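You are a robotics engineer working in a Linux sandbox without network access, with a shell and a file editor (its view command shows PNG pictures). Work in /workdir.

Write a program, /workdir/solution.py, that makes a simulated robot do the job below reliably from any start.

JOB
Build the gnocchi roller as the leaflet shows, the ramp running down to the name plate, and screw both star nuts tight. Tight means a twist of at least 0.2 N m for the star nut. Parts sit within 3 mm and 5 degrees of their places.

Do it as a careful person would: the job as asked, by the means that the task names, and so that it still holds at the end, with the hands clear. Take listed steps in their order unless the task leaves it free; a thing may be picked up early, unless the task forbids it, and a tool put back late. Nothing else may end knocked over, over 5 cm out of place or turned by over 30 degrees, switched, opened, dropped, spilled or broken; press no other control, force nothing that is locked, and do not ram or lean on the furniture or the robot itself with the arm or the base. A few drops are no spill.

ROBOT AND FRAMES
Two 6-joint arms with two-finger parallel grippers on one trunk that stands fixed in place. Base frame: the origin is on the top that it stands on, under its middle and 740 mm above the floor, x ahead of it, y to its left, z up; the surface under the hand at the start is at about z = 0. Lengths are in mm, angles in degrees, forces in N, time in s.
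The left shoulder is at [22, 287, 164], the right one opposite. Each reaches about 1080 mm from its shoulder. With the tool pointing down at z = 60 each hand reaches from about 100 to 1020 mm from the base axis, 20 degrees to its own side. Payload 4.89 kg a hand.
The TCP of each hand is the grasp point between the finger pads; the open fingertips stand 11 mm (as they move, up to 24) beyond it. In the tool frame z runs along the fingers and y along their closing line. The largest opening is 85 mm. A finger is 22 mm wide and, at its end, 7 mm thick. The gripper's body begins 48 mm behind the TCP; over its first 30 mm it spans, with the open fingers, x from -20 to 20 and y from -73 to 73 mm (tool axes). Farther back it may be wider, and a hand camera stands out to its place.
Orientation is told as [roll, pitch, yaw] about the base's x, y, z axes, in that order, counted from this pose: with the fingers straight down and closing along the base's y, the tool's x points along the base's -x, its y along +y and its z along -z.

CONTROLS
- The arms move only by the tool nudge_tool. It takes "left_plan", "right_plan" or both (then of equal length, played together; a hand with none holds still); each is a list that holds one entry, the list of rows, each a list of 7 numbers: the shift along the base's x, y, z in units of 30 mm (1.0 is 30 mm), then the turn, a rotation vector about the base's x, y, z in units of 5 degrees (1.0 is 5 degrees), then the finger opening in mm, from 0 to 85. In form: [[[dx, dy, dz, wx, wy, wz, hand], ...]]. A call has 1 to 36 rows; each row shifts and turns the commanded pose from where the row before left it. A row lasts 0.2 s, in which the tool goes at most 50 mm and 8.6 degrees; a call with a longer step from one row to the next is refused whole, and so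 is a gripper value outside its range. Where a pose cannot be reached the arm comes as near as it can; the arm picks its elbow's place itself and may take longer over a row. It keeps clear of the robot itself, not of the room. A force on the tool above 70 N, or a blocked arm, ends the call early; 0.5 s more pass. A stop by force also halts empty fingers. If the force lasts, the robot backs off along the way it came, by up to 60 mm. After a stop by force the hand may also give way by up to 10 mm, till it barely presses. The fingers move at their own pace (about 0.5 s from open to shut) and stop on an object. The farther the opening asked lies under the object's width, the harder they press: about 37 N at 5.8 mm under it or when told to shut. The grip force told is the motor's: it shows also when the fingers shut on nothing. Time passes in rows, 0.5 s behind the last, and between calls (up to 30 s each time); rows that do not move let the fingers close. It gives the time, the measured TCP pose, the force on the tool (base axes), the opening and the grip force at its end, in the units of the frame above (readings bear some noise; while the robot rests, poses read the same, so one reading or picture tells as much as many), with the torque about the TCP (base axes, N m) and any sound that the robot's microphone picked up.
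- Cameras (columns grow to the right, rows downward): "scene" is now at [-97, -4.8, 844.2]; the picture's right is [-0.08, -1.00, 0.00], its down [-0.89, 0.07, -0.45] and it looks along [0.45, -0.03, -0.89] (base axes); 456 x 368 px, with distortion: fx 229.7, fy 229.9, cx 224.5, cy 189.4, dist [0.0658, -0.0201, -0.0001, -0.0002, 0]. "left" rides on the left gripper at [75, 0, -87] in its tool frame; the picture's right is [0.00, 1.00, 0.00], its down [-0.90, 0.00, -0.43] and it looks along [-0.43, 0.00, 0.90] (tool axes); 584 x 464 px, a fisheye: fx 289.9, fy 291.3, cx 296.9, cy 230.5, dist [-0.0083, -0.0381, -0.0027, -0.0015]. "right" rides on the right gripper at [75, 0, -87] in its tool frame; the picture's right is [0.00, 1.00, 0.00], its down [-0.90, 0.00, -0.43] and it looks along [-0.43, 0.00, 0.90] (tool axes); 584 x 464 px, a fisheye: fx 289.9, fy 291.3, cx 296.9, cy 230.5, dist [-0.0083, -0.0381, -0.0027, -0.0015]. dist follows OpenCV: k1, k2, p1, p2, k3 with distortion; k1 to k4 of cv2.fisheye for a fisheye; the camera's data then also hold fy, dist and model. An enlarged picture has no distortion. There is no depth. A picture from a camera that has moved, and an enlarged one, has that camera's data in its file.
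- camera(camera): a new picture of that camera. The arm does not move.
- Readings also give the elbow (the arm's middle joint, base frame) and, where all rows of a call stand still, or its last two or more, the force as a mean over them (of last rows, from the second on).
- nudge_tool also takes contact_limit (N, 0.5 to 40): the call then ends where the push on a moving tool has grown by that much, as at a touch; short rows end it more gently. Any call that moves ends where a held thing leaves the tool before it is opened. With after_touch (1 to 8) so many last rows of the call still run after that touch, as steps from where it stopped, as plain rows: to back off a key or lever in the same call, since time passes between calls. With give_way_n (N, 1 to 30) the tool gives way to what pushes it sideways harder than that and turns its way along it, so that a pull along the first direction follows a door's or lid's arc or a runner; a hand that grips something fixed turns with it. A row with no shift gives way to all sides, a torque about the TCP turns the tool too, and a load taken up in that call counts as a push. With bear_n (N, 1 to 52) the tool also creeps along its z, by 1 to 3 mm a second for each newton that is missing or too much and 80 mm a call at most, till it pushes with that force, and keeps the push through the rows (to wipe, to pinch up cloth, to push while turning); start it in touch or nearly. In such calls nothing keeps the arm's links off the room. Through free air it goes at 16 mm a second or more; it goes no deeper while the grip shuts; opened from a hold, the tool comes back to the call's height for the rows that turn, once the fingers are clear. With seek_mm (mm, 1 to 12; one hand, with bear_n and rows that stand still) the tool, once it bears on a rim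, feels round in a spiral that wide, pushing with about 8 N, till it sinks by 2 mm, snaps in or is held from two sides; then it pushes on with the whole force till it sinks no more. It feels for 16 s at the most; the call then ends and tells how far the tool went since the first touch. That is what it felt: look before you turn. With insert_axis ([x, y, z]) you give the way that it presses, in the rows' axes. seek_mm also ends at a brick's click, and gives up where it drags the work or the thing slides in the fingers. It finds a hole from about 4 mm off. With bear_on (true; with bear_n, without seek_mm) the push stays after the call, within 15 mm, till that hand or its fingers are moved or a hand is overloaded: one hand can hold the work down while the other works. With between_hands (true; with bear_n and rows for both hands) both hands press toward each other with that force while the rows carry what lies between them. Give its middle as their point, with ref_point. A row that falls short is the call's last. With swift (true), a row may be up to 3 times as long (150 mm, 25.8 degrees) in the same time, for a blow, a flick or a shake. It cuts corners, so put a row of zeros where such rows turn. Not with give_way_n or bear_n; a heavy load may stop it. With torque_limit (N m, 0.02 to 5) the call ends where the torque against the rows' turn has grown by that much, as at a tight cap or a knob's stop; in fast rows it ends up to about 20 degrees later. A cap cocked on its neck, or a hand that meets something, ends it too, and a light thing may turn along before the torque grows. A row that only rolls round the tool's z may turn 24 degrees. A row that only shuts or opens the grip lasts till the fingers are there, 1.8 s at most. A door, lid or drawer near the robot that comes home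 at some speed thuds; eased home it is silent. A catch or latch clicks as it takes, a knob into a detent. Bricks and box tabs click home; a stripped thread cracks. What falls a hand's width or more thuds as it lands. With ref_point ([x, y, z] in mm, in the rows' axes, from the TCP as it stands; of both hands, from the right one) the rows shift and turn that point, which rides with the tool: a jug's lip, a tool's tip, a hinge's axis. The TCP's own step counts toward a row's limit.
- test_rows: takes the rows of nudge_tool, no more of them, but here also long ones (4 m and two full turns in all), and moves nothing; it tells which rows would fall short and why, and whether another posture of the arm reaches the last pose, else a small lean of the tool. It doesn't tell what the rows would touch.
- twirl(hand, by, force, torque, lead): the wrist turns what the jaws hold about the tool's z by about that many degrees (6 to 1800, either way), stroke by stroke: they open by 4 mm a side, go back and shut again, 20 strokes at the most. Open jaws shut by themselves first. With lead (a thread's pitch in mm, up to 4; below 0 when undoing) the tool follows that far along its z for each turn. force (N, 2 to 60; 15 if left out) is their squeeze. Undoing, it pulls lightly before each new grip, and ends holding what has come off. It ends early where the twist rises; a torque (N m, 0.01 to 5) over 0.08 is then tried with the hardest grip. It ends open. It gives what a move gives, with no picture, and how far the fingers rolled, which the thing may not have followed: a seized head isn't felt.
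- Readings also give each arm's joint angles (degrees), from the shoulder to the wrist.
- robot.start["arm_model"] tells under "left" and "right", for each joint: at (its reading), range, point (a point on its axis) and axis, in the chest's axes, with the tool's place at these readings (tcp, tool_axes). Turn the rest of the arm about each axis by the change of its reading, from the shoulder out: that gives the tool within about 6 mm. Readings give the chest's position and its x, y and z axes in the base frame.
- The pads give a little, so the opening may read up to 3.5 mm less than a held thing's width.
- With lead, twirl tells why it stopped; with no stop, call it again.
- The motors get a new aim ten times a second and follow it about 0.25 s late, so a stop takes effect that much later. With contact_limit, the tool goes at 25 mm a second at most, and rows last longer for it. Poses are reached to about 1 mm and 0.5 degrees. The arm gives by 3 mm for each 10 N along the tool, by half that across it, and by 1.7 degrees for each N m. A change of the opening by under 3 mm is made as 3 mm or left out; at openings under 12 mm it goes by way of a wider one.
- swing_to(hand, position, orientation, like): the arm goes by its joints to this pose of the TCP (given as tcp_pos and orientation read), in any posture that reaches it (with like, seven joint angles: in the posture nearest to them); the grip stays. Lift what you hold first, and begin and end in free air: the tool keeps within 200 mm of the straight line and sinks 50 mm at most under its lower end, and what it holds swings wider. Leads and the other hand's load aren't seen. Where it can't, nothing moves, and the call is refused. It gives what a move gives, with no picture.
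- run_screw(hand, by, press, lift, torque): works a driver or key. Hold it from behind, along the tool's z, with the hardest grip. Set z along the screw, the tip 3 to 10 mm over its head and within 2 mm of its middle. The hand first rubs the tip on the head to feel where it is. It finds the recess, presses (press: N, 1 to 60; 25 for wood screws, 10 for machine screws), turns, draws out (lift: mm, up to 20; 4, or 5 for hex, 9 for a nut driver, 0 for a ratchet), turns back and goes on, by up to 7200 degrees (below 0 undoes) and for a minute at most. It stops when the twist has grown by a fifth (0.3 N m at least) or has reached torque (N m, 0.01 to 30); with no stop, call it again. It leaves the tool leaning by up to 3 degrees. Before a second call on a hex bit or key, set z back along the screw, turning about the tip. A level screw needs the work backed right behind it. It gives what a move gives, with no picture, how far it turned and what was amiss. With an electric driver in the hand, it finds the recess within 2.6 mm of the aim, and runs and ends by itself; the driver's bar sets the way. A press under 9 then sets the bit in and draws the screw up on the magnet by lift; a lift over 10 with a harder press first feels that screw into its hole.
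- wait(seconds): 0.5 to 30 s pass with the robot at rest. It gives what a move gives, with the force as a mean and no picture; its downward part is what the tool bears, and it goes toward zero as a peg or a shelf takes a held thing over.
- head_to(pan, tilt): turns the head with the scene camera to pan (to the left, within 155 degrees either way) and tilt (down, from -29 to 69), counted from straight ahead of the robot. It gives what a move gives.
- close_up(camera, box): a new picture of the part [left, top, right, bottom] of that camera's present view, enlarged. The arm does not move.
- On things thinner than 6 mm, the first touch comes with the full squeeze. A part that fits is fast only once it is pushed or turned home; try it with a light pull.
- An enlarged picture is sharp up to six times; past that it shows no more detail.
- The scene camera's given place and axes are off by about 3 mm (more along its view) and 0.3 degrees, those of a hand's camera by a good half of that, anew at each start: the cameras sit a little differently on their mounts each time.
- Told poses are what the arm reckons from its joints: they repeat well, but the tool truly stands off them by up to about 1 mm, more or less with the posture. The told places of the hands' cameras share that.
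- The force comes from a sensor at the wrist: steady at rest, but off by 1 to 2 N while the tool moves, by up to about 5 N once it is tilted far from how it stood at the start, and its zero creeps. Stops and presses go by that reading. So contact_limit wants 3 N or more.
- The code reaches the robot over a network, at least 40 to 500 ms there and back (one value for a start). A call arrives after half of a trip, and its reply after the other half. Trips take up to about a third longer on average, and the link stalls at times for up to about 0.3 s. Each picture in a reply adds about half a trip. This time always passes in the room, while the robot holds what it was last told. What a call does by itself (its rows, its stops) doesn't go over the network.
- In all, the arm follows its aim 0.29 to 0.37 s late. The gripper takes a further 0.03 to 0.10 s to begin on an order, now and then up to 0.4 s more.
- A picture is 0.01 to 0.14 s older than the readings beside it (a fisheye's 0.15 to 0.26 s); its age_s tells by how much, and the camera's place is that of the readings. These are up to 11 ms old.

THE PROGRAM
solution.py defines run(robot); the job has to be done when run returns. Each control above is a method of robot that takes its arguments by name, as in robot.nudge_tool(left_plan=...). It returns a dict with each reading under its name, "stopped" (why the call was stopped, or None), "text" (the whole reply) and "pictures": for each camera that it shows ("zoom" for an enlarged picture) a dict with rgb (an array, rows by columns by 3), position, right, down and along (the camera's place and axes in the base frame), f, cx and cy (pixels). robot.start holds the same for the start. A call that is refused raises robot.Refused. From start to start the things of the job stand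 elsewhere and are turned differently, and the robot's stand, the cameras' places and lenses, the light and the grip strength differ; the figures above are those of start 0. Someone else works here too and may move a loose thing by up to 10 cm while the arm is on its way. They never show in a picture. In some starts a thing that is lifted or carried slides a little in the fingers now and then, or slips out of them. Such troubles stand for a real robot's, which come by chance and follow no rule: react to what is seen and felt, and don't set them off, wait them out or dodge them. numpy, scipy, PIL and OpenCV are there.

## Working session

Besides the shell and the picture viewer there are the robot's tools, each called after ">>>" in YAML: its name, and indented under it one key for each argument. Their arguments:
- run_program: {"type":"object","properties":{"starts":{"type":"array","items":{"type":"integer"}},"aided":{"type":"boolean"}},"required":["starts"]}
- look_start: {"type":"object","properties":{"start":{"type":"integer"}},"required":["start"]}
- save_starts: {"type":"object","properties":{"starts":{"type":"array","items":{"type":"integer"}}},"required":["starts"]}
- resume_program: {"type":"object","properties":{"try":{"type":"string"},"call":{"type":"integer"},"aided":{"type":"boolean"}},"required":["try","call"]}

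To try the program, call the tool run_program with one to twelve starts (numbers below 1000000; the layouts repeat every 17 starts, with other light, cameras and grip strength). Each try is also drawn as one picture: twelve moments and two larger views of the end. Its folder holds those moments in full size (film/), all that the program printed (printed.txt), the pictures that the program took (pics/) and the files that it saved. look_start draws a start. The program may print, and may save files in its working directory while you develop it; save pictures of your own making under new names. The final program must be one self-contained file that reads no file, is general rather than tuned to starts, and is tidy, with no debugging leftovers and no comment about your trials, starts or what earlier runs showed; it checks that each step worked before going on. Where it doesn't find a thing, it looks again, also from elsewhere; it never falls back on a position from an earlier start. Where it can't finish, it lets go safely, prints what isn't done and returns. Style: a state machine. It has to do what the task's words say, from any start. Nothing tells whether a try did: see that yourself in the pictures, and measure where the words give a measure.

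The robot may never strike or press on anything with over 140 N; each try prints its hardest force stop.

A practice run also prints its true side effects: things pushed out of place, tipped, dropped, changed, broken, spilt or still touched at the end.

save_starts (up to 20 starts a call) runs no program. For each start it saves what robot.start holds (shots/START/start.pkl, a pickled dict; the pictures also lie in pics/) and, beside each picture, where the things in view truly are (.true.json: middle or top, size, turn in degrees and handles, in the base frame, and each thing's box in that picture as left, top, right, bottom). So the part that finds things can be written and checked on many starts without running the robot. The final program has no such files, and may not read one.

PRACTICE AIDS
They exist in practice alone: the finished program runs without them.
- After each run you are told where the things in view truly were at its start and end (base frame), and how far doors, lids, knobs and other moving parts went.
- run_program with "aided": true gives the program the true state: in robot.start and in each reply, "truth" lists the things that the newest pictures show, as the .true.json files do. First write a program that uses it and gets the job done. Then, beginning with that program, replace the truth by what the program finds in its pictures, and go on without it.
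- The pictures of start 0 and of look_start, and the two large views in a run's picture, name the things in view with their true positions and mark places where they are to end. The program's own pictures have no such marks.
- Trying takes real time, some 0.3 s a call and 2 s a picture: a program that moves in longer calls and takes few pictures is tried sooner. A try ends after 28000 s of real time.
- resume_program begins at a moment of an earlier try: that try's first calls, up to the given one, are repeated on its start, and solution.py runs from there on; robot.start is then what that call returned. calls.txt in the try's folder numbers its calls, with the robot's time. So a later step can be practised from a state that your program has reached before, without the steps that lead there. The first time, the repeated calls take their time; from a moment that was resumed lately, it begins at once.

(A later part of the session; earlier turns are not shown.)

```bash
cd /workdir; cat dev/log.py dev/dbg.py dev/common.py dev/mk.sh dev/lg.sh dev/t_plan.py; ls; ls -d */ ; ls runs 2>/dev/null
```

```text
import traceback, time as _time, os
_L=open('log.txt','w',buffering=1); _J=[None]; _T=[0.0]; _N=[0]; _TRUTH={}
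def log(*a): print(*a,file=_L)
def f1(v): return '['+' '.join('%.1f'%x for x in np.ravel(v))+']'
def ps(p): return 'None' if p is None else '%s tilt%.0f yaw%.0f'%(f1(p[:3,3]),angle_between(p[:3,2],UP),heading(p[:2,0]))
def shot(tag,view,items,others=Hulls()):
    _N[0]+=1; cv2.imwrite('d%03d_%s.jpg'%(_N[0],tag.replace(' ','')),draw(view,items,others),[1,88]); return 'd%03d'%_N[0]
def wrapm(cls,name):
    def deco(f):
        old=getattr(cls,name); setattr(cls,name,lambda self,*a,**k: f(old,self,*a,**k))
    return deco
@wrapm(Body,'call')
def _(old,s,control,**k):
    r=old(s,control,**k); _T[0]=r['time']; _N.append(1)
    extra={a:b for a,b in r.items() if not a.startswith(('left_','right_','chest','head')) and a not in('text','truth','pictures','time','stopped') and 'joints allow' not in a and not a.startswith('stopped')}
    if r['stopped'] or extra:
        h=_J[0].hand
        log('    !',control,(r['stopped'] or '').replace('the force on the tool changed by as much as was asked','touch').replace('stopped in ','').split(';')[0][:90],extra or '',*((f1(h.pose[:3,3]),'F',f1(r[h.name+'_wrist_force']),'T',r[h.name+'_torque'],'gap',h.gap) if h else ()))
    return r
for _s in State:
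    if _s.value:
        def _mk(s):
            @wrapm(Job,s.value)
            def _(old,j):
                _J[0]=j; log('%s t=%.0f cpu=%.0f call~%d %s'%(s.name,_T[0],_time.process_time(),len(_N)-1,j.steps[0].name if j.steps else ''))
                try: return old(j)
                except Setback as e: log('  SETBACK',e); raise
                except Exception: log(traceback.format_exc()); raise
                finally:
                    if s.name=='CALIBRATE': log('  corr',*[f1(untwist(c.correction)*[1,1,1,10,10,10]) for c in(j.body.camera,*[h.camera for h in j.body.hands])],'base',ps(j.world.base.pose))
                    if s.name=='GRASP': log('  gap',j.hand.gap)
                    pickle.dump(snapshot(j),open('snap%04d.pkl'%(len(_N)-1),'wb'))
        _mk(_s)
def snapshot(j):
    w=j.world
    return dict(things=[(t.kind.name,t.pose,t.clarity) for t in(w.base,w.leaflet,*w.boards,*w.parts)],steps=len(j.steps),cams=[(c.correction,c.table_tint) for c in(j.body.camera,*[h.camera for h in j.body.hands])],hands=[h.pose for h in j.body.hands],hold=j.hold)
@wrapm(Job,'adopt')
def _(old,j,p,pu):
    old(j,p,pu); G=p.part.pose@p.grasp.pose; T=p.place@p.grasp.pose
    log('  plan',pu.name,p.hand.name,'c%.1f'%p.cost,'w',p.grasp.width,'open',p.opening,p.release,'lean %.0f>%.0f'%(angle_between(G[:3,2],-UP),angle_between(T[:3,2],-UP)),'from',ps(p.part.pose),'to',ps(p.place))
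_V=[None]
@wrapm(Camera,'zoom')
def _(old,c,boxes):
    _V[0]=old(c,boxes); return _V[0]
def scene_shot(w,v,tag):
    n=shot(tag,v,[(t.shape,t.pose,'%s %.2f'%(t.kind.name,t.clarity)) for t in w.standing(w.mast)])
    log('  ',n,'missing',[t.kind.name for t in(w.base,w.leaflet,*w.boards,*w.parts) if t.pose is None])
@wrapm(World,'take_stock')
def _(old,w,v,**k):
    old(w,v,**k); scene_shot(w,v,'stock')
@wrapm(World,'note')
def _(old,w,t,s):
    if s.pose is not None and(t.pose is None or t.kind.apart(t.pose,s.pose)>6): log('   note',t.kind.name,ps(s.pose),'m%.2f'%s.merit,'' if t.pose is None else 'moved %.0f'%t.kind.apart(t.pose,s.pose))
    old(w,t,s)
@wrapm(Job,'expect')
def _(old,j,t,v):
    p=t.pose
    try: old(j,t,v)
    finally:
        o=j.world.hulls(t); s=judge(t.shape,t.pose,v,o)
        log('   see',shot('see'+t.kind.name[:5],v,[(t.shape,t.pose)],o),t.kind.name,'d',f1(np.r_[(t.pose-p)[:3,3],rotvec(t.pose@inv(p))]),'m%.2f e%.2f c%.2f s%.2f'%(s.merit,s.edges,s.colour,s.seen))
@wrapm(Job,'measure_hold')
def _(old,j,v):
    h=j.hold; old(j,v); s=judge(j.part.shape,j.part.pose,v,Hulls()); m=j.part.shape.middle
    log('   hold',shot('hold',v,[(j.part.shape,j.part.pose)]),f1(np.r_[apply(j.hold,m)-apply(h,m),rotvec(j.hold@inv(h))]),'m%.2f e%.2f c%.2f s%.2f'%(s.merit,s.edges,s.colour,s.seen),'gap',j.hand.gap)
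@wrapm(Job,'sight_seat')
def _(old,j):
    b=j.world.base; p=b.pose; g=old(j); o=j.world.hulls(b); s=judge(b.shape,b.pose,_V[0],o)
    log('   base',shot('base',_V[0],[(b.shape,b.pose)],o),f1(untwist(inv(p)@b.pose)),'m%.2f s%.2f'%(s.merit,s.seen),'to go',f1(np.r_[(g-j.hand.pose)[:3,3],rotvec(g@inv(j.hand.pose))])); j._goal=g
    return g
@wrapm(Job,'sight_seated')
def _(old,j):
    b=j.world.base; p=b.pose; r=old(j); o=j.world.hulls(j.part); s=judge(j.part.shape,j.part.pose,_V[0],o)
    log('   seated',shot('seated',_V[0],[(j.part.shape,j.part.pose)],o),r,'off',f1(j.offset(j.part)),'m%.2f s%.2f'%(s.merit,s.seen),'base',f1(untwist(inv(p)@b.pose)))
    return r
@wrapm(Hand,'feel')
def _(old,h,target,force,**k):
    r=old(h,target,force,**k)
    if r: log('    feel short by',f1((h.pose-target)[:3,3]))
    return r
@wrapm(Hand,'reaches')
def _(old,h,stops):
    r=old(h,stops)
    if not r: log('    unreachable',h.name,ps(stops[-1]))
    return r


import pickle
np.set_printoptions(precision=2,suppress=True,linewidth=200)
def draw(view,items,others=Hulls()):
    im=view.rgb[:,:,::-1].copy(); im[view.open==0]=im[view.open==0]//4*3+np.array([40,0,0],np.uint8)
    for shape,pose,*txt in items:
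        idx=edges_in_view(shape,pose,view,others)
        for q in view.project(apply(pose,shape.edge_points[idx])): cv2.circle(im,tuple((q*16).astype(int)),6,(255,0,255),-1,cv2.LINE_AA,4)
        if txt: cv2.putText(im,txt[0],tuple(view.project(pose[None,:3,3])[0].clip(10,view.size-30).astype(int)),0,0.5,(0,255,255),1)
    return im
import pickle,time,glob,sys,os,json
for f in sorted(glob.glob('/workdir/src/*.py'))+['/workdir/dev/dbg.py']: exec(compile(open(f).read(),f,'exec'))
KIND={'gnocchi roller base':BASE,'ridged ramp':RAMP,'side frame':FRAME,'plain roller':PLAIN_ROLLER,'crank roller':CRANK_ROLLER,'hopper':HOPPER,'dough pusher':PUSHER,'star nut':NUT,'gnocchi roller leaflet':LEAFLET,'side frame board':FRAME_BOARD,'roller board':ROLLER_BOARD}
MOUNT=shift(*CAMERA_PLACE)@rot_y(-CAMERA_TILT)@rot_z(90)
def mkview(pics,arms,hand=None):
    cam=Camera.__new__(Camera); cam.correction=np.eye(4); cam.table_tint=np.array([0.18,0.33]); v=View(pics,cam)
    for h in (HANDS if hand is None else (hand,)):
        T=shift(330,260 if h=='left' else -260,580)@DOWNWARD if hand is None else v.told@inv(MOUNT)
        v.mask([apply(T,s.corners) for s in gripper_shape(85).in_view.solids],1.5 if hand else 8)
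        if not hand:
            ball=unit(np.array(list(itertools.product((-1,0,1),repeat=3))))
            v.mask([np.r_[a[0]+ball*rr,b[0]+ball*rr] for a,b,rr in arms[h].posture(T[None])[2]],10)
    if not hand: v.mask([s.corners for s in MAST.shape.hulls.solids],8)
    cam.balance(v)
    return v
def loadviews(d):
    out,am,chest=pickle.load(open(d+'/survey.pkl','rb')); arms={h:Arm(am[h],np.array(chest)) for h in HANDS}
    views=[('scene',mkview([p for tag,p,r in out if tag=='tile'],arms))]
    for i,(tag,p,r) in enumerate(out):
        if tag in('wide','near'):
            h='right' if i<11 else 'left'; views.append((h,mkview([p],arms,h)))
    return views
#!/bin/bash
# mk.sh [extra files...] : solution.py = src/* + extras
cd /workdir && cat src/*.py "$@" > solution.py && python3 -m py_compile solution.py && wc -l solution.py
#!/bin/bash
# lg.sh run from-pattern count
sed -e "s/{'stopped in row.*} \[/[/" -e 's/the force on the tool changed by as much as was asked[^[]*/touch /' /workdir/runs/$1/log.txt | grep -v "missing \[\]" | sed -n "/$2/,\$p" | head -n ${3:-40} | cut -c1-190
exec(open('/workdir/dev/common.py').read())
TR=pickle.load(open('/workdir/dev/truths.pkl','rb'))
class Stub:
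    class Refused(Exception): pass
    def __init__(s,n): s.start=pickle.load(open('/workdir/shots/%s/start.pkl'%n,'rb'))
    def test_rows(s,**k):
        rows=np.array(list(k.values())[0][0]); s.most=max(getattr(s,'most',0),len(rows)); return {'text':'every row is in reach'}
def setup(d):
    j=Job(Stub(d.split('start')[1])); w=j.world; j.calibrated=True
    for h in j.body.hands: h.pose=PARKS[h.name]
    for n,p in TR[d]:
        t=next(t for t in [w.base,w.leaflet,*w.boards,*w.parts] if t.kind is KIND[n] and t.pose is None); t.pose=p
    return j,w
lean=lambda T: round(angle_between(T[:3,2],-UP))
if __name__=='__main__':
  for d in sorted(TR):
    if len(sys.argv)>1 and d.split('start')[1] not in sys.argv[1:]: continue
    j,w=setup(d); print('==',d[-7:]); tries=0
    while j.steps:
        t0=time.time()
        for pu in Purpose:
            p=j.best_plan(j.body.hands,pu); final=pu is Purpose.MOUNT
            if p: break
        if not p or tries>3:
            print('  !! no plan',j.step.name,[(c.pose[:3,3],angle_between(c.pose[:3,2],UP)) for c in j.candidates()]); c=j.candidates()[0]; c.pose=w.base.pose@j.step.place; w.mount(c); j.steps.pop(0); tries=0; continue
        r=Room(w,p.hand,p.part); G=p.part.pose@p.grasp.pose; T=p.place@p.grasp.pose; ag,roll=r.arm_gaps(np.array([G,T]))
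        rt=r.route(G,T,inv(p.grasp.pose))
        print('  %-8s %s %s c%.1f lean %d>%d open %d/%d fc %.1f/%.1f arm %d/%d roll %d>%d z%d %.1fs'%(j.step.kind.name[:8],pu.name[:2],p.hand.name[0],p.cost,lean(G),lean(T),p.opening-p.grasp.width,p.release-p.grasp.width,r.fingers(G,p.grasp.width).cost,r.fingers(T,p.grasp.width).cost,*ag.clip(-99,99),*roll,rt[0][2,3],time.time()-t0),flush=True)
        p.part.pose=p.place; tries+=1
        if pu is Purpose.SHIFT and p.part.kind is NUT and abs(p.place[2,2])<0.01: p.part.pose=lifted(p.place@shift(z=28)@rot_x(-11)@shift(z=-28),0)
        if final: w.mount(p.part); j.steps.pop(0); tries=0
__pycache__
dev
pics
runs
shots
solution.py
src
start0
view
__pycache__/
dev/
pics/
runs/
shots/
src/
start0/
view/
002_start1
003_start1
004_start1
005_start1
006_start1
007_start0
007_start15
007_start16
007_start2
007_start3
007_start4
007_start7
007_start8
007_start9
008_start9
009_start9
010_start9
011_start1
012_start3
012_start7
012_start9
```

```bash
cd /workdir; dev/lg.sh 012_start7 "START" 230; ls runs/012_start7/pics | head -20; ls runs/012_start7/pics | wc -l
```

```text
START t=0 cpu=1 call~0 ramp
   note leaflet [182.9 -14.8 -2.9] tilt1 yaw95 m0.82 
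   note base [432.0 35.4 -3.8] tilt0 yaw91 m0.78 
CALIBRATE t=13 cpu=7 call~5 ramp
   see d001 base d [-1.6 -2.0 4.2 -0.1 -0.3 0.2] m0.54 e0.36 c0.96 s1.00
   see d002 base d [2.4 -1.3 0.1 -0.1 0.1 -0.0] m0.78 e0.69 c0.99 s1.00
   see d003 base d [-0.2 0.1 -0.5 -0.1 -0.0 0.0] m0.79 e0.71 c0.99 s1.00
   see d004 base d [-0.4 -0.2 0.1 0.2 -0.2 0.0] m0.71 e0.60 c0.97 s1.00
   note leaflet [177.3 -17.7 8.6] tilt1 yaw95 m0.83 
   note crank roller [485.1 304.1 34.6] tilt85 yaw179 m0.70 
   note plain roller [424.1 227.7 35.8] tilt0 yaw-0 m0.83 
   note hopper [563.2 -313.2 19.9] tilt1 yaw5 m0.67 
   note ramp [386.6 -178.9 19.1] tilt0 yaw-90 m0.94 
   note side frame [377.1 -255.2 18.7] tilt0 yaw90 m0.79 
   note side frame [376.5 -325.6 19.1] tilt0 yaw90 m0.75 
   note dough pusher [537.4 171.2 14.2] tilt79 yaw-16 m0.77 
   note star nut [513.9 -134.8 24.5] tilt80 yaw61 m0.70 
   note star nut [549.9 373.3 18.5] tilt0 yaw31 m0.83 
  corr [-0.2 -2.1 -13.0 -1.0 2.0 -0.7] [-0.0 0.5 1.0 -1.2 -0.2 -0.1] [-0.5 0.2 -0.6 0.0 0.4 0.2] base [431.6 30.6 -0.0] tilt0 yaw91
CHOOSE t=59 cpu=39 call~11 ramp
  plan MOUNT right c3.4 w 54 open 62 72 lean 0>0 from [386.6 -178.9 19.1] tilt0 yaw-90 to [451.6 31.1 20.0] tilt0 yaw91
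APPROACH t=59 cpu=39 call~11 ramp
   see d006 ramp d [2.3 -0.5 -2.5 -0.3 -0.8 0.3] m0.87 e0.83 c0.95 s1.00
   see d007 ramp d [0.6 0.2 -1.2 -0.1 0.5 -0.1] m0.90 e0.87 c0.96 s1.00
GRASP t=104 cpu=42 call~13 ramp
  gap 54.0
CARRY t=113 cpu=42 call~17 ramp
INSERT t=123 cpu=42 call~19 ramp
   hold d008 [-0.3 1.3 -0.4 -0.2 -0.3 0.5] m0.81 e0.77 c0.89 s0.51 gap 54.0
   base d009 [-2.7 -1.5 -0.1 0.2 0.0 0.0] m0.78 s0.29 to go [1.1 -2.5 -140.7 -0.0 -0.0 0.7]
   hold d010 [0.4 -0.2 0.5 0.2 1.1 -0.2] m0.90 e0.92 c0.85 s0.51 gap 54.0
   base d011 [0.3 -0.1 0.4 -0.1 0.1 0.0] m0.82 s0.33 to go [-0.1 0.2 -19.4 -0.2 1.0 -0.3]
   hold d012 [-0.1 0.4 0.2 0.1 -0.1 0.0] m0.85 e0.85 c0.86 s0.51 gap 54.0
   base d013 [-0.4 0.2 -0.3 0.0 -0.0 -0.0] m0.83 s0.33 to go [-0.2 0.1 -22.2 -0.4 -0.0 0.2]
    ! nudge_tool stopped in row 10 (right hand): touch [448.6 30.0 48.4] F [0.0 -0.3 0.2] T [-0.01, -0.03, -0.03] gap 54.0
    feel short by [0.6 0.2 2.3]
RELEASE t=145 cpu=43 call~28 ramp
VERIFY t=151 cpu=43 call~30 ramp
   seated d014 True off [0.6 -0.3 0.1] m0.87 s1.00 base [-0.0 0.0 -0.1 -0.1 -0.1 -0.0]
SURVEY t=151 cpu=43 call~30 first side frame
   note leaflet [179.2 -16.0 1.8] tilt0 yaw95 m0.68 moved 9
   note base [429.2 32.3 3.3] tilt0 yaw91 m0.78 moved 8
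   note star nut [505.8 -137.0 36.8] tilt95 yaw64 m0.72 moved 17
CHOOSE t=158 cpu=48 call~31 first side frame
  plan MOUNT right c1.5 w 16 open 34 34 lean 0>0 from [379.3 -254.4 16.3] tilt0 yaw90 to [415.1 -16.9 23.5] tilt0 yaw91
APPROACH t=158 cpu=48 call~31 first side frame
   see d016 side frame d [0.3 0.1 0.0 -0.1 -0.3 0.1] m0.93 e0.91 c0.96 s1.00
   see d017 side frame d [-0.4 0.1 0.0 0.0 0.1 -0.1] m0.94 e0.94 c0.94 s1.00
GRASP t=178 cpu=50 call~33 first side frame
  gap 15.9
CARRY t=191 cpu=50 call~39 first side frame
INSERT t=198 cpu=50 call~41 first side frame
   hold d018 [0.0 0.9 -0.7 0.5 0.1 -0.1] m0.89 e0.94 c0.76 s0.61 gap 15.9
   base d019 [-1.5 -2.3 -3.5 0.1 -0.2 0.2] m0.79 s0.64 to go [2.9 -2.9 -132.2 0.2 0.1 -0.1]
   hold d020 [-0.5 0.0 0.6 -0.1 0.2 -0.1] m0.89 e0.94 c0.77 s0.61 gap 15.9
   base d021 [-0.0 -0.2 -0.0 -0.0 0.0 0.0] m0.80 s0.63 to go [-0.4 -0.4 -110.4 -0.2 -0.2 0.4]
    ! nudge_tool stopped in row 13 (right hand): touch [417.3 -19.6 96.9] F [-0.1 -0.1 -2.1] T [0.02, -0.01, 0.01] gap 15.9
    feel short by [-0.1 -0.1 3.6]
RELEASE t=221 cpu=51 call~50 first side frame
VERIFY t=227 cpu=51 call~52 first side frame
   seated d022 True off [0.5 0.4 0.1] m0.89 s0.96 base [0.0 0.1 0.2 0.0 -0.1 0.0]
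SURVEY t=227 cpu=51 call~52 second side frame
CHOOSE t=233 cpu=52 call~53 second side frame
  plan MOUNT right c1.5 w 16 open 34 34 lean 0>0 from [379.2 -324.4 15.9] tilt0 yaw90 to [414.9 81.2 20.4] tilt0 yaw91
APPROACH t=233 cpu=52 call~53 second side frame
   see d024 side frame d [-0.2 0.4 0.3 -0.0 0.0 0.0] m0.92 e0.91 c0.95 s1.00
   see d025 side frame d [0.3 -0.0 0.3 -0.0 -0.1 -0.0] m0.95 e0.95 c0.93 s1.00
GRASP t=246 cpu=53 call~55 second side frame
  gap 15.9
CARRY t=260 cpu=53 call~62 second side frame
INSERT t=268 cpu=53 call~64 second side frame
   hold d026 [0.3 1.2 -0.6 -0.0 0.2 0.1] m0.86 e0.93 c0.69 s0.62 gap 15.9
   base d027 [-1.9 -0.6 -0.7 0.1 -0.2 0.2] m0.80 s0.53 to go [1.1 -2.9 -129.2 0.1 0.4 0.6]
   hold d028 [-0.1 0.2 0.5 -0.1 -0.0 -0.2] m0.88 e0.95 c0.73 s0.62 gap 15.9
   base d029 [0.1 -0.0 -0.1 -0.0 0.0 -0.0] m0.83 s0.51 to go [-0.6 0.2 -110.7 0.0 -0.2 -0.1]
    ! nudge_tool stopped in row 13 (right hand): touch [416.1 78.6 97.8] F [0.0 -0.4 -1.4] T [0.08, -0.01, 0.01] gap 15.9
    feel short by [0.2 0.7 3.9]
RELEASE t=290 cpu=54 call~72 second side frame
VERIFY t=295 cpu=54 call~74 second side frame
   seated d030 True off [0.5 0.4 0.3] m0.86 s0.96 base [-0.1 -0.2 0.3 0.1 0.1 -0.2]
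SURVEY t=295 cpu=54 call~74 plain roller
CHOOSE t=301 cpu=55 call~75 plain roller
  plan MOUNT left c0.4 w 35.4 open 53 53 lean 0>0 from [424.1 227.7 35.8] tilt0 yaw-0 to [397.9 31.5 85.5] tilt0 yaw-89
APPROACH t=301 cpu=56 call~75 plain roller
   see d032 plain roller d [1.5 -5.4 -2.1 -0.0 0.2 0.5] m0.86 e0.83 c0.94 s1.00
   see d033 plain roller d [0.6 0.4 -0.0 0.0 -0.3 0.0] m0.86 e0.82 c0.94 s1.00
GRASP t=317 cpu=59 call~77 plain roller
  gap 35.1
CARRY t=328 cpu=59 call~81 plain roller
INSERT t=336 cpu=59 call~83 plain roller
   hold d034 [-0.3 -0.6 -0.6 0.2 0.2 -0.1] m0.77 e0.81 c0.66 s0.64 gap 35.1
   base d035 [-2.0 -0.1 -0.5 0.0 -0.1 -0.1] m0.92 s0.58 to go [0.2 -1.8 -82.0 0.3 -0.2 -0.2]
   hold d036 [0.2 -0.6 0.2 0.2 -0.1 0.0] m0.74 e0.79 c0.64 s0.66 gap 35.1
   base d037 [-0.1 0.2 0.1 0.0 0.1 -0.0] m0.95 s0.64 to go [0.3 0.0 -47.8 0.3 0.2 -0.2]
    ! nudge_tool stopped in row 20 (left hand): touch [399.4 29.6 99.7] F [0.8 0.0 -0.4] T [0.01, 0.13, 0.03] gap 35.1
    feel short by [0.4 -0.1 3.3]
RELEASE t=353 cpu=60 call~90 plain roller
VERIFY t=358 cpu=60 call~92 plain roller
   seated d038 True off [0.8 0.6 0.6] m0.88 s0.72 base [0.2 -0.3 0.2 -0.1 0.0 -0.0]
SURVEY t=358 cpu=60 call~92 crank roller
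   note crank roller [485.3 303.9 34.7] tilt77 yaw-180 m0.81 moved 7
CHOOSE t=364 cpu=63 call~93 crank roller
  plan MOUNT left c6.3 w 35.4 open 53 53 lean 7>50 from [485.3 303.9 34.7] tilt77 yaw-180 to [434.9 32.6 85.3] tilt20 yaw91
APPROACH t=364 cpu=63 call~93 crank roller
   see d040 crank roller d [0.8 -5.7 -2.7 9.5 -0.0 0.2] m0.80 e0.75 c0.90 s1.00
   see d041 crank roller d [-0.1 -0.2 0.2 0.3 0.0 0.2] m0.77 e0.73 c0.87 s1.00
GRASP t=380 cpu=65 call~95 crank roller
  gap 34.8
CARRY t=394 cpu=65 call~102 crank roller
INSERT t=402 cpu=65 call~104 crank roller
   hold d042 [0.1 -1.2 -2.0 -0.0 0.5 0.1] m0.66 e0.68 c0.63 s0.77 gap 34.8
   base d043 [-2.1 -0.4 0.2 0.1 0.2 -0.1] m0.85 s0.91 to go [-0.7 -1.4 -115.1 -0.5 -0.1 0.4]
   hold d044 [-0.3 0.1 0.3 -0.0 -0.0 0.0] m0.68 e0.69 c0.66 s0.77 gap 34.8
   base d045 [-0.1 -0.2 0.1 -0.1 -0.2 0.1] m0.84 s0.75 to go [0.4 -0.3 -47.5 0.1 -0.1 -0.1]
RELEASE t=421 cpu=66 call~111 crank roller
VERIFY t=428 cpu=66 call~113 crank roller
   seated d046 True off [0.3 0.4 0.3] m0.79 s0.77 base [-0.3 1.3 -0.6 0.1 -0.0 -0.2]
SURVEY t=428 cpu=67 call~113 hopper
CHOOSE t=434 cpu=68 call~114 hopper
  plan MOUNT right c2.6 w 36.8 open 55 55 lean 1>0 from [565.3 -313.8 17.4] tilt1 yaw3 to [416.5 32.2 105.3] tilt0 yaw91
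APPROACH t=434 cpu=68 call~114 hopper
   see d048 hopper d [0.3 -0.4 -0.9 -0.4 0.6 -0.1] m0.94 e0.93 c0.95 s1.00
   see d049 hopper d [0.3 -0.1 -0.1 -0.1 -0.0 0.0] m0.94 e0.93 c0.96 s1.00
GRASP t=448 cpu=68 call~116 hopper
  gap 36.7
CARRY t=457 cpu=69 call~120 hopper
INSERT t=465 cpu=69 call~122 hopper
   hold d050 [0.5 1.2 0.1 0.1 -0.1 0.0] m0.87 e0.87 c0.87 s0.67 gap 36.7
   base d051 [-1.2 0.5 -0.2 0.1 0.0 0.0] m0.69 s0.57 to go [0.9 -0.8 -42.8 -0.5 0.3 0.3]
   hold d052 [-0.2 -0.1 -0.0 0.1 0.1 0.1] m0.85 e0.84 c0.87 s0.68 gap 36.7
   base d053 [0.0 0.2 -0.0 -0.0 0.1 -0.0] m0.75 s0.65 to go [0.3 0.6 -25.6 -0.3 0.3 0.2]
    ! nudge_tool stopped in row 4 (right hand): touch [416.7 32.1 154.9] F [-0.7 -0.6 1.4] T [0.02, -0.05, 0.01] gap 36.7
    feel short by [-0.3 0.6 19.2]
  SETBACK the part stopped 16.2 mm above its place
RECOVER t=482 cpu=69 call~132 hopper
  plan MOUNT right c0.1 w 36.8 open 55 55 lean 0>0 from [415.4 31.6 147.9] tilt0 yaw91 to [415.9 31.1 105.0] tilt0 yaw91
CARRY t=485 cpu=69 call~133 hopper
INSERT t=487 cpu=69 call~134 hopper
   hold d054 [-0.2 0.4 0.1 -0.0 -0.2 0.0] m0.87 e0.86 c0.88 s0.68 gap 36.7
   base d055 [-2.9 0.0 -0.0 0.0 -0.0 0.0] m0.84 s0.58 to go [0.0 -2.5 -43.8 -0.1 -0.0 -0.3]
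   hold d056 [0.1 -0.4 -0.2 0.1 0.0 0.1] m0.85 e0.85 c0.87 s0.68 gap 36.7
   base d057 [0.1 -0.2 0.0 -0.0 0.0 0.0] m0.87 s0.66 to go [-0.1 0.4 -25.6 0.3 0.3 -0.1]
    ! nudge_tool stopped in row 11 (right hand): touch [417.9 29.1 139.1] F [0.1 0.3 0.5] T [-0.08, 0.01, 0.01] gap 36.7
    feel short by [0.7 0.5 3.5]
RELEASE t=501 cpu=70 call~141 hopper
VERIFY t=506 cpu=70 call~143 hopper
   seated d058 True off [1.0 0.1 0.3] m0.93 s0.99 base [-0.1 0.1 0.1 0.0 0.0 0.0]
SURVEY t=506 cpu=70 call~143 first star nut
CHOOSE t=512 cpu=71 call~144 first star nut
  plan MOUNT left c0.4 w 26.2 open 44 44 lean 0>0 from [549.9 373.3 18.5] tilt0 yaw31 to [417.1 -18.8 109.9] tilt0 yaw-59
APPROACH t=512 cpu=72 call~144 first star nut
   see d060 star nut d [-0.2 -5.5 -0.2 -0.1 0.0 -0.8] m0.82 e0.84 c0.78 s1.00
   see d061 star nut d [-0.3 -0.4 1.3 -0.7 -0.3 0.3] m0.85 e0.89 c0.76 s1.00
GRASP t=527 cpu=73 call~146 first star nut
  gap 26.5
CARRY t=536 cpu=73 call~150 first star nut
INSERT t=544 cpu=73 call~152 first star nut
   hold d062 [-0.6 -0.5 1.6 -1.3 -0.8 0.0] m0.89 e0.92 c0.82 s0.66 gap 26.5
   base d063 [-0.2 0.4 0.2 0.2 -0.1 0.6] m0.95 s1.00 to go [1.8 -0.3 -54.8 0.8 1.5 0.5]
   hold d064 [-0.1 0.0 0.2 -0.1 0.1 0.0] m0.87 e0.92 c0.74 s0.66 gap 26.5
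   base d065 [0.2 -0.3 -0.0 -0.0 0.1 -0.0] m0.96 s0.91 to go [0.4 0.8 -21.2 -0.4 -0.1 0.0]
    ! nudge_tool stopped in row 5 (left hand): touch [418.8 -18.2 175.3] F [1.8 1.3 1.0] T [-0.14, 0.28, 0.04] gap 26.5
    feel short by [-0.3 0.6 11.0]
SCREW t=559 cpu=74 call~160 first star nut
    ! twirl  {'fingers rolled': 1000.0, 'strokes': 7} [418.9 -19.9 171.0] F [1.3 0.3 -0.3] T [-0.02, 0.19, 0.02] gap 38.9
   seated d066 True off [0.1 5.0 0.8] m0.61 s1.00 base [-0.1 -1.7 -0.2 -0.0 0.0 0.0]
    ! twirl  {'fingers rolled': 900.0, 'strokes': 6} [418.4 -19.6 169.0] F [2.0 0.1 0.1] T [-0.02, 0.27, 0.01] gap 38.9
   seated d067 True off [0.4 2.9 0.5] m0.57 s1.00 base [0.1 -0.2 0.0 0.0 -0.1 0.0]
    ! twirl the twist at the wrist rose to the torque asked for {'fingers rolled': 284.0, 'strokes': 4} [418.6 -19.8 167.6] F [1.5 0.1 -0.3] T [-0.01, 0.19, 0.01] gap 39.2
   seated d068 True off [0.3 1.4 0.8] m0.43 s1.00 base [-0.7 2.2 0.2 0.0 0.0 -0.1]
RELEASE t=728 cpu=75 call~168 first star nut
VERIFY t=734 cpu=75 call~170 first star nut
   seated d069 True off [0.4 2.5 0.7] m0.41 s1.00 base [0.1 0.0 -0.1 -0.0 0.0 0.0]
   seated d070 True off [0.6 4.0 0.3] m0.46 s1.00 base [-1.5 -0.3 -0.1 0.1 0.1 0.0]
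   seated d071 True off [0.5 3.8 0.2] m0.45 s1.00 base [1.3 0.1 0.1 -0.1 -0.0 -0.0]
   see d072 star nut d [0.1 -0.2 -1.5 0.1 0.2 1.0] m0.46 e0.27 c0.90 s1.00
CHOOSE t=744 cpu=78 call~172 first star nut
  plan MOUNT left c0.1 w 26.2 open 44 44 lean 0>0 from [417.6 -19.3 112.4] tilt0 yaw-52 to [417.6 -19.3 112.4] tilt0 yaw-52
APPROACH t=744 cpu=78 call~172 first star nut
   see d073 star nut d [0.0 -0.1 -0.5 -0.2 -0.1 -1.3] m0.44 e0.32 c0.70 s1.00
   see d074 star nut d [-0.1 0.1 0.1 -0.1 0.1 0.1] m0.45 e0.34 c0.71 s1.00
VERIFY t=753 cpu=80 call~174 first star nut
   seated d075 True off [0.4 2.5 0.6] m0.41 s1.00 base [0.0 0.2 -0.1 -0.0 -0.0 0.0]
   seated d076 True off [0.6 3.9 0.3] m0.44 s1.00 base [-1.2 -0.4 0.0 0.1 0.1 0.0]
   seated d077 True off [0.5 4.3 0.4] m0.45 s1.00 base [1.1 0.3 -0.1 -0.1 -0.0 -0.0]
   see d078 star nut d [0.1 -0.1 -1.9 0.2 0.3 0.2] m0.47 e0.28 c0.90 s1.00
CHOOSE t=764 cpu=83 call~176 first star nut
  plan MOUNT left c0.1 w 26.2 open 44 44 lean 0>0 from [417.5 -19.1 112.4] tilt0 yaw-53 to [417.5 -19.1 112.4] tilt0 yaw-53
APPROACH t=764 cpu=83 call~176 first star nut
   see d079 star nut d [-0.2 -0.3 -0.5 -0.2 -0.1 -0.6] m0.42 e0.30 c0.69 s1.00
   see d080 star nut d [0.4 0.1 -0.0 -0.1 0.1 0.4] m0.44 e0.33 c0.68 s1.00
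VERIFY t=773 cpu=86 call~178 first star nut
   seated d081 True off [0.4 2.5 0.7] m0.41 s1.00 base [-0.0 -0.3 -0.1 -0.1 -0.0 -0.0]
   seated d082 True off [0.6 3.9 0.4] m0.42 s1.00 base [-1.3 -0.4 -0.1 0.1 0.1 0.1]
   seated d083 True off [0.6 4.3 0.2] m0.47 s1.00 base [1.3 0.6 0.2 -0.1 -0.1 0.0]
   see d084 star nut d [0.2 -0.2 -2.1 0.1 0.2 0.9] m0.47 e0.29 c0.90 s1.00
CHOOSE t=785 cpu=88 call~180 first star nut
  plan MOUNT left c0.1 w 26.2 open 44 44 lean 0>0 from [417.3 -19.1 112.4] tilt0 yaw-52 to [417.3 -19.1 112.4] tilt0 yaw-52
APPROACH t=785 cpu=88 call~180 first star nut
   see d085 star nut d [0.1 -0.3 -0.7 -0.2 -0.1 -1.1] m0.42 e0.29 c0.71 s1.00
   see d086 star nut d [-0.0 -0.1 0.1 -0.1 0.1 0.0] m0.44 e0.34 c0.70 s1.00
VERIFY t=794 cpu=91 call~182 first star nut
   seated d087 True off [0.4 2.5 0.6] m0.41 s1.00 base [-0.2 0.0 -0.1 -0.0 -0.0 0.0]
   seated d088 True off [0.6 4.1 0.4] m0.45 s1.00 base [-1.2 -0.6 -0.1 0.1 0.1 0.0]
   seated d089 True off [0.6 4.2 0.3] m0.48 s1.00 base [1.3 0.7 0.0 -0.1 -0.1 -0.0]
   see d090 star nut d [0.1 -0.1 -2.0 0.1 0.2 0.6] m0.46 e0.27 c0.90 s1.00
CHOOSE t=805 cpu=93 call~184 first star nut
  plan MOUNT left c0.1 w 26.2 open 44 44 lean 0>0 from [417.3 -19.1 112.2] tilt0 yaw-52 to [417.3 -19.1 112.2] tilt0 yaw-52
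APPROACH t=805 cpu=93 call~184 first star nut
   see d091 star nut d [0.1 -0.3 -0.4 -0.2 -0.1 -0.9] m0.42 e0.30 c0.70 s1.00
   see d092 star nut d [0.1 0.2 0.1 -0.0 0.2 0.1] m0.44 e0.33 c0.70 s1.00
VERIFY t=814 cpu=96 call~186 first star nut
   seated d093 True off [0.4 2.5 0.6] m0.41 s1.00 base [0.1 -0.1 -0.1 -0.0 -0.0 0.0]
   seated d094 True off [0.6 3.9 0.4] m0.45 s1.00 base [-1.5 -0.4 -0.1 0.1 0.1 0.0]
   seated d095 True off [0.6 4.3 0.3] m0.47 s1.00 base [1.3 0.5 0.0 -0.1 -0.0 -0.0]
   see d096 star nut d [0.1 -0.2 -1.9 0.1 0.2 0.2] m0.45 e0.25 c0.90 s1.00
CHOOSE t=825 cpu=99 call~188 first star nut
  plan MOUNT left c0.1 w 26.2 open 44 44 lean 0>0 from [417.3 -19.3 112.3] tilt0 yaw-52 to [417.3 -19.3 112.3] tilt0 yaw-52
APPROACH t=825 cpu=99 call~188 first star nut
   see d097 star nut d [0.2 -0.0 -0.4 -0.2 -0.1 -0.6] m0.42 e0.30 c0.70 s1.00
   see d098 star nut d [-0.1 0.1 -0.0 -0.1 0.1 0.2] m0.43 e0.32 c0.69 s1.00
VERIFY t=834 cpu=101 call~190 first star nut
   seated d099 True off [0.4 2.6 0.6] m0.43 s1.00 base [-0.0 0.1 -0.2 -0.0 -0.0 0.0]
   seated d100 True off [0.6 4.1 0.3] m0.43 s1.00 base [-1.3 -0.6 0.4 0.1 0.1 0.1]
   seated d101 True off [0.5 4.3 0.3] m0.44 s1.00 base [1.1 0.3 -0.4 -0.1 -0.0 -0.0]
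   see d102 star nut d [0.1 -0.2 -2.1 0.2 0.2 -0.0] m0.46 e0.27 c0.90 s1.00
CHOOSE t=845 cpu=104 call~192 first star nut
  plan MOUNT left c0.1 w 26.2 open 44 44 lean 0>0 from [417.6 -19.3 112.3] tilt0 yaw-53 to [417.6 -19.3 112.3] tilt0 yaw-53
APPROACH t=845 cpu=104 call~192 first star nut
   see d103 star nut d [-0.3 0.2 -0.4 -0.1 -0.1 -0.2] m0.41 e0.29 c0.70 s1.00
000_left.json
000_left.png
000_right.json
000_right.png
000_scene.json
000_scene.png
008_scene.json
008_scene.png
009_zoom.json
009_zoom.png
010_zoom.json
010_zoom.png
011_zoom.json
011_zoom.png
012_zoom.json
012_zoom.png
013_zoom.json
013_zoom.png
014_zoom.json
014_zoom.png
556
```

```bash
cd /workdir; grep -v unreach runs/012_start9/log.txt | sed -e "s/{'stopped in row.*} \[/[/" | grep -n "" | sed -n '/first star nut/,$p' | cut -c1-175 | grep -v "missing \[\]" | awk 'NR<=150'
```

```text
135:SURVEY t=461 cpu=59 call~130 first star nut
137:CHOOSE t=466 cpu=60 call~131 first star nut
138:  plan MOUNT left c0.2 w 26.2 open 44 44 lean 1>0 from [534.6 -61.3 19.0] tilt1 yaw15 to [347.9 -45.1 109.9] tilt0 yaw0
139:APPROACH t=466 cpu=62 call~131 first star nut
140:   see d054 star nut d [0.0 2.2 1.2 -0.3 -0.6 0.3] m0.84 e0.90 c0.71 s1.00
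141:   see d055 star nut d [-0.1 0.4 -0.1 -0.1 0.0 0.0] m0.82 e0.90 c0.62 s1.00
142:GRASP t=487 cpu=62 call~133 first star nut
143:  gap 25.6
144:CARRY t=497 cpu=62 call~138 first star nut
145:INSERT t=503 cpu=62 call~140 first star nut
146:   hold d056 [-1.1 0.8 2.9 0.2 0.3 -0.0] m0.80 e0.90 c0.54 s0.71 gap 25.6
147:   base d057 [-0.2 -2.1 0.2 0.1 -0.0 0.1] m0.94 s1.00 to go [0.3 1.4 -53.3 -0.2 -0.2 0.4]
148:   hold d058 [0.1 -0.1 0.4 -0.1 0.2 -0.0] m0.78 e0.92 c0.46 s0.68 gap 25.6
149:   base d059 [0.3 0.2 -0.1 -0.0 0.1 -0.0] m0.95 s0.90 to go [-0.4 -0.0 -20.6 -0.1 0.1 -0.2]
150:    ! nudge_tool stopped in row 7 (left hand): the force on the tool changed by as much as was asked; the commanded pose now li [347.7 -43.0 175.8] F [1.1 -0.7 0.6] T [0.1
151:    feel short by [-0.1 0.1 9.9]
152:SCREW t=517 cpu=63 call~147 first star nut
153:    ! twirl  {'fingers rolled': 1050.0, 'strokes': 7} [348.7 -44.5 172.0] F [0.5 0.3 0.2] T [-0.01, 0.09, 0.01] gap 38.4
154:   seated d060 True off [0.9 2.9 0.7] m0.51 s1.00 base [-0.8 1.5 -0.1 -0.0 0.3 -0.0]
155:    ! twirl  {'fingers rolled': 900.0, 'strokes': 6} [349.5 -44.7 165.6] F [0.2 0.1 -0.2] T [0.01, 0.03, 0.01] gap 38.4
156:   seated d061 True off [0.9 0.5 0.7] m0.51 s1.00 base [-0.2 0.1 -0.0 -0.0 -0.0 -0.0]
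157:    ! twirl the twist at the wrist rose to the torque asked for {'fingers rolled': 226.0, 'strokes': 4} [349.5 -44.6 165.5] F [0.3 -0.1 -0.5] T [0.05, 0.05, 0.0] gap 38.4
158:   seated d062 True off [0.4 1.3 0.7] m0.54 s1.00 base [1.4 -1.2 0.2 -0.1 -0.3 -0.0]
159:RELEASE t=683 cpu=64 call~155 first star nut
160:VERIFY t=689 cpu=64 call~157 first star nut
161:   seated d063 True off [0.2 2.1 0.7] m0.47 s1.00 base [0.0 -0.3 0.2 -0.1 -0.0 0.1]
162:SURVEY t=689 cpu=65 call~157 second star nut
164:CHOOSE t=694 cpu=66 call~158 second star nut
165:  plan STAND left c3.3 w 26.2 open 44 44 lean 35>35 from [155.6 306.8 18.7] tilt0 yaw3 to [528.5 -63.9 16.0] tilt0 yaw0
166:APPROACH t=694 cpu=73 call~158 second star nut
167:   see d065 star nut d [2.6 -0.2 1.3 -0.5 0.7 -0.6] m0.87 e0.87 c0.87 s1.00
168:   see d066 star nut d [0.6 0.4 0.9 0.4 -0.5 0.4] m0.85 e0.83 c0.90 s1.00
169:GRASP t=727 cpu=73 call~160 second star nut
170:  gap 25.6
171:CARRY t=741 cpu=73 call~167 second star nut
172:SET_DOWN t=749 cpu=73 call~169 second star nut
173:   hold d067 [-0.4 0.9 -0.0 -0.1 -4.7 0.7] m0.80 e0.88 c0.62 s0.75 gap 25.6
174:   hold d068 [-0.4 -0.1 -0.1 -0.2 -0.1 0.3] m0.83 e0.88 c0.71 s0.76 gap 25.6
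175:    ! nudge_tool stopped in row 4 (left hand): the force on the tool changed by as much as was asked; the commanded pose now li [541.3 -68.9 72.3] F [2.2 0.6 -0.5] T [0.0,
176:    feel short by [0.4 -0.1 10.5]
177:  SETBACK something is in the way under the part
178:RECOVER t=767 cpu=74 call~176 second star nut
179:  plan STAND left c2.4 w 26.2 open 44 44 lean 40>40 from [529.2 -64.0 181.2] tilt0 yaw0 to [528.5 -63.9 16.0] tilt0 yaw0
180:CARRY t=776 cpu=74 call~178 second star nut
181:SET_DOWN t=778 cpu=74 call~179 second star nut
182:   hold d069 [0.5 -0.1 -0.1 -0.2 -0.0 0.2] m0.83 e0.88 c0.71 s0.75 gap 25.6
183:    ! nudge_tool stopped in row 18 (left hand): the held thing left the tool; the commanded pose is now the measured one {'heard': 'thud', 'stopped in row 18 (left hand)':
184:    feel short by [-0.5 -0.4 66.5]
185:  SETBACK stopped in row 18 (left hand): the held thing left the tool; the commanded pose is now the measured one
186:RECOVER t=784 cpu=74 call~181 second star nut
187:SURVEY t=790 cpu=74 call~183 second star nut
188:   note star nut [412.4 -24.9 24.0] tilt87 yaw105 m0.68 moved 146
190:CHOOSE t=795 cpu=79 call~184 second star nut
191:  plan STAND left c5.1 w 26.2 open 44 44 lean 42>45 from [412.4 -24.9 24.0] tilt87 yaw-58 to [528.5 -63.9 16.0] tilt0 yaw-60
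192:APPROACH t=795 cpu=79 call~184 second star nut
193:   see d071 star nut d [11.4 1.8 -17.3 2.9 -9.2 1.4] m0.60 e0.70 c0.38 s1.00
194:CHOOSE t=809 cpu=81 call~185 second star nut
195:  plan STAND left c4.3 w 26.2 open 44 44 lean 33>45 from [423.8 -23.1 6.7] tilt78 yaw-17 to [528.0 -64.2 16.0] tilt0 yaw-60
196:APPROACH t=809 cpu=82 call~185 second star nut
197:   see d072 star nut d [-0.2 0.2 -0.2 -6.7 -1.7 -1.9] m0.64 e0.80 c0.27 s1.00
198:   see d073 star nut d [-0.3 -0.4 -0.2 -2.4 -0.7 -0.1] m0.64 e0.77 c0.34 s1.00
199:GRASP t=818 cpu=84 call~187 second star nut
200:  gap 26.4
201:CARRY t=832 cpu=84 call~193 second star nut
202:SET_DOWN t=840 cpu=85 call~195 second star nut
203:   hold d074 [0.7 0.7 -0.6 0.6 1.1 -0.8] m0.82 e0.93 c0.55 s0.69 gap 26.4
204:   hold d075 [-0.0 -0.1 0.3 0.0 -0.0 -0.2] m0.79 e0.94 c0.46 s0.67 gap 26.4
205:    ! nudge_tool stopped in row 8 (left hand): the force on the tool changed by as much as was asked; the commanded pose now li [517.8 -52.5 65.5] F [-0.1 1.3 0.2] T [-0.1
206:    feel short by [-0.2 0.1 5.4]
207:RELEASE t=858 cpu=85 call~202 second star nut
208:VERIFY t=863 cpu=85 call~204 second star nut
209:   see d076 star nut d [0.2 0.5 0.1 -0.2 -0.2 2.9] m0.66 e0.80 c0.34 s1.00
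210:CHOOSE t=863 cpu=86 call~204 second star nut
211:  plan MOUNT left c0.2 w 26.2 open 44 44 lean 1>0 from [528.0 -63.8 15.6] tilt1 yaw-57 to [278.8 26.7 109.8] tilt0 yaw-60
212:APPROACH t=863 cpu=86 call~204 second star nut
213:   see d077 star nut d [-0.1 0.4 2.3 -0.6 -0.3 1.4] m0.81 e0.84 c0.74 s1.00
214:   see d078 star nut d [-1.2 0.1 1.1 0.1 1.0 -0.1] m0.77 e0.87 c0.52 s1.00
215:GRASP t=872 cpu=87 call~206 second star nut
216:  gap 25.6
217:CARRY t=881 cpu=87 call~210 second star nut
218:INSERT t=888 cpu=87 call~212 second star nut
219:   hold d079 [0.2 1.0 0.9 -0.0 -0.5 -0.3] m0.77 e0.94 c0.37 s0.73 gap 25.6
220:   base d080 [-1.7 -0.8 0.3 -0.2 -0.3 -0.1] m0.91 s0.89 to go [2.3 -2.6 -70.7 0.7 0.4 -0.2]
221:   hold d081 [-0.1 -0.4 -0.3 -0.0 0.1 -0.0] m0.77 e0.92 c0.42 s0.67 gap 25.6
222:   base d082 [0.3 0.2 0.3 -0.0 -0.2 -0.0] m0.91 s0.77 to go [0.4 -0.4 -21.1 0.2 0.2 -0.2]
223:    ! nudge_tool stopped in row 5 (left hand): the force on the tool changed by as much as was asked; the commanded pose now li [279.5 25.1 174.7] F [-3.5 0.4 0.9] T [-0.0
224:    feel short by [-1.2 0.8 10.6]
225:SCREW t=903 cpu=88 call~220 second star nut
226:    ! twirl  {'fingers rolled': 1050.0, 'strokes': 7} [279.9 26.0 170.9] F [1.2 0.8 -0.5] T [-0.09, 0.17, 0.0] gap 38.4
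227:   seated d083 True off [0.4 4.1 0.4] m0.50 s0.99 base [-0.8 1.5 -1.1 0.1 0.1 -0.2]
228:    ! twirl  {'fingers rolled': 900.0, 'strokes': 6} [279.9 25.1 166.0] F [0.0 1.2 -0.5] T [-0.14, 0.02, 0.01] gap 38.4
229:   seated d084 True off [0.5 1.5 0.3] m0.51 s1.00 base [0.3 0.0 -0.1 0.0 0.0 -0.0]
230:    ! twirl the twist at the wrist rose to the torque asked for {'fingers rolled': 226.0, 'strokes': 4} [279.9 25.0 165.1] F [0.9 0.2 -0.5] T [-0.01, 0.16, 0.01] gap 38.4
231:   seated d085 True off [1.7 -1.0 0.5] m0.48 s0.88 base [-1.0 -1.1 0.9 -0.1 -0.0 0.1]
232:RELEASE t=1071 cpu=89 call~228 second star nut
233:VERIFY t=1078 cpu=89 call~230 second star nut
234:   seated d086 False off [1.0 -0.9 0.5] m0.37 s0.87 base [0.7 -0.4 0.0 -0.0 0.0 -0.0]
235:   seated d087 True off [0.4 4.4 0.8] m0.31 s1.00 base [0.6 -0.2 -0.3 0.3 -0.0 -0.0]
236:   seated d088 True off [1.2 2.8 0.4] m0.38 s1.00 base [0.9 -0.0 0.2 -0.2 -0.1 0.0]
237:   see d089 star nut d [0.0 0.1 -1.3 0.4 0.1 -0.1] m0.41 e0.38 c0.49 s1.00
238:CHOOSE t=1087 cpu=91 call~232 second star nut
239:  plan MOUNT left c0.0 w 26.2 open 44 44 lean 0>0 from [279.3 27.0 111.9] tilt0 yaw-54 to [279.3 27.0 111.9] tilt0 yaw-54
240:APPROACH t=1087 cpu=91 call~232 second star nut
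241:   see d090 star nut d [-0.1 0.2 0.7 -0.0 -0.0 -0.3] m0.36 e0.33 c0.41 s1.00
242:   see d091 star nut d [0.7 -0.6 -1.3 -0.1 0.0 0.0] m0.35 e0.39 c0.25 s1.00
243:VERIFY t=1096 cpu=94 call~234 second star nut
244:   seated d092 True off [0.5 0.3 0.5] m0.36 s1.00 base [0.1 -0.1 0.5 -0.0 -0.1 -0.0]
245:SURVEY t=1096 cpu=94 call~234 dough pusher
247:CHOOSE t=1103 cpu=95 call~235 dough pusher
248:  plan MOUNT left c0.3 w 24 open 42 42 lean 1>0 from [183.8 70.5 -3.2] tilt1 yaw3 to [312.9 -10.2 109.8] tilt0 yaw-45
249:APPROACH t=1103 cpu=96 call~235 dough pusher
250:   see d094 dough pusher d [0.6 0.6 -1.2 -0.2 -0.3 -0.2] m0.82 e0.80 c0.88 s1.00
251:   see d095 dough pusher d [-0.7 -0.2 0.5 -0.1 1.0 -0.1] m0.84 e0.84 c0.86 s1.00
252:GRASP t=1116 cpu=96 call~237 dough pusher
253:  gap 23.6
254:CARRY t=1128 cpu=96 call~243 dough pusher
255:INSERT t=1135 cpu=96 call~245 dough pusher
256:   hold d096 [-0.8 0.2 -2.1 0.2 -17.9 -0.5] m0.78 e0.83 c0.65 s0.57 gap 23.6
257:   base d097 [-0.0 0.0 0.3 0.2 -0.2 -0.0] m0.91 s0.91 to go [8.1 -6.5 -74.8 13.7 11.4 -0.3]
258:   hold d098 [0.5 -0.0 -0.5 0.1 -0.6 -0.1] m0.81 e0.87 c0.68 s0.59 gap 23.6
259:   base d099 [-0.3 -0.2 0.2 -0.1 0.0 0.0] m0.96 s0.79 to go [0.1 -0.9 -72.3 0.8 0.4 -0.4]
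260:   hold d100 [0.8 0.4 -1.1 0.1 -1.1 -0.2] m0.81 e0.86 c0.68 s0.59 gap 23.6
261:   base d101 [0.0 -0.0 0.2 -0.0 0.0 -0.0] m0.95 s0.78 to go [0.3 -0.9 -40.0 1.1 0.4 -0.4]
262:    ! nudge_tool stopped in row 8 (left hand): the force on the tool changed by as much as was asked; the commanded pose now li [322.0 -18.7 195.0] F [1.9 0.6 -1.2] T [-0.
263:    feel short by [0.3 0.1 24.3]
264:  SETBACK the part stopped 21.3 mm above its place
265:RECOVER t=1152 cpu=97 call~253 dough pusher
266:  plan MOUNT left c0.4 w 24 open 42 42 lean 20>19 from [314.6 -8.0 181.5] tilt0 yaw-45 to [315.1 -8.7 110.6] tilt0 yaw-45
267:CARRY t=1155 cpu=97 call~254 dough pusher
268:INSERT t=1157 cpu=97 call~255 dough pusher
269:   hold d102 [0.9 -0.2 -1.6 0.2 -0.1 -0.1] m0.79 e0.85 c0.66 s0.58 gap 23.6
270:   base d103 [-0.1 0.1 -0.2 0.0 -0.0 -0.0] m0.95 s0.76 to go [-0.5 0.1 -73.1 0.3 -0.1 -0.1]
271:   hold d104 [-0.3 0.2 0.1 -0.0 0.2 0.0] m0.80 e0.86 c0.66 s0.58 gap 23.6
272:   base d105 [0.0 -0.2 0.2 -0.0 0.0 0.0] m0.97 s0.74 to go [0.2 0.2 -38.5 -0.2 -0.1 0.2]
273:    ! nudge_tool stopped in row 7 (left hand): the force on the tool changed by as much as was asked; the commanded pose now li [322.5 -19.5 194.1] F [1.3 0.7 -1.0] T [-0.
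274:    feel short by [0.6 -0.6 24.9]
275:  SETBACK the part stopped 21.9 mm above its place
276:RECOVER t=1170 cpu=98 call~261 dough pusher
277:  plan MOUNT left c0.6 w 24 open 42 42 lean 20>19 from [314.8 -8.4 181.1] tilt0 yaw-45 to [315.2 -8.7 110.6] tilt0 yaw-45
278:CARRY t=1173 cpu=98 call~262 dough pusher
279:INSERT t=1175 cpu=98 call~263 dough pusher
280:   hold d106 [1.0 0.1 -1.8 0.1 -0.1 0.0] m0.78 e0.83 c0.64 s0.59 gap 23.6
281:   base d107 [-0.2 -0.2 0.1 0.0 -0.0 0.0] m0.95 s0.75 to go [0.2 -0.9 -73.3 -0.1 -0.0 -0.1]
282:   hold d108 [0.1 -0.1 0.4 0.0 0.3 -0.1] m0.78 e0.83 c0.66 s0.57 gap 23.6
283:   base d109 [0.1 0.3 -0.3 0.0 0.0 0.0] m0.97 s0.75 to go [0.2 0.5 -39.1 -0.4 -0.2 0.2]
284:    ! nudge_tool stopped in row 7 (left hand): the force on the tool changed by as much as was asked; the commanded pose now li [322.7 -19.4 193.5] F [1.3 0.3 -0.2] T [-0.
285:    feel short by [0.5 -0.1 26.2]
286:  SETBACK the part stopped 23.2 mm above its place
287:RECOVER t=1190 cpu=99 call~271 dough pusher
288:  plan MOUNT left c1.4 w 24 open 42 42 lean 19>19 from [315.6 -9.2 180.9] tilt0 yaw-45 to [315.2 -8.8 110.4] tilt0 yaw-45
```

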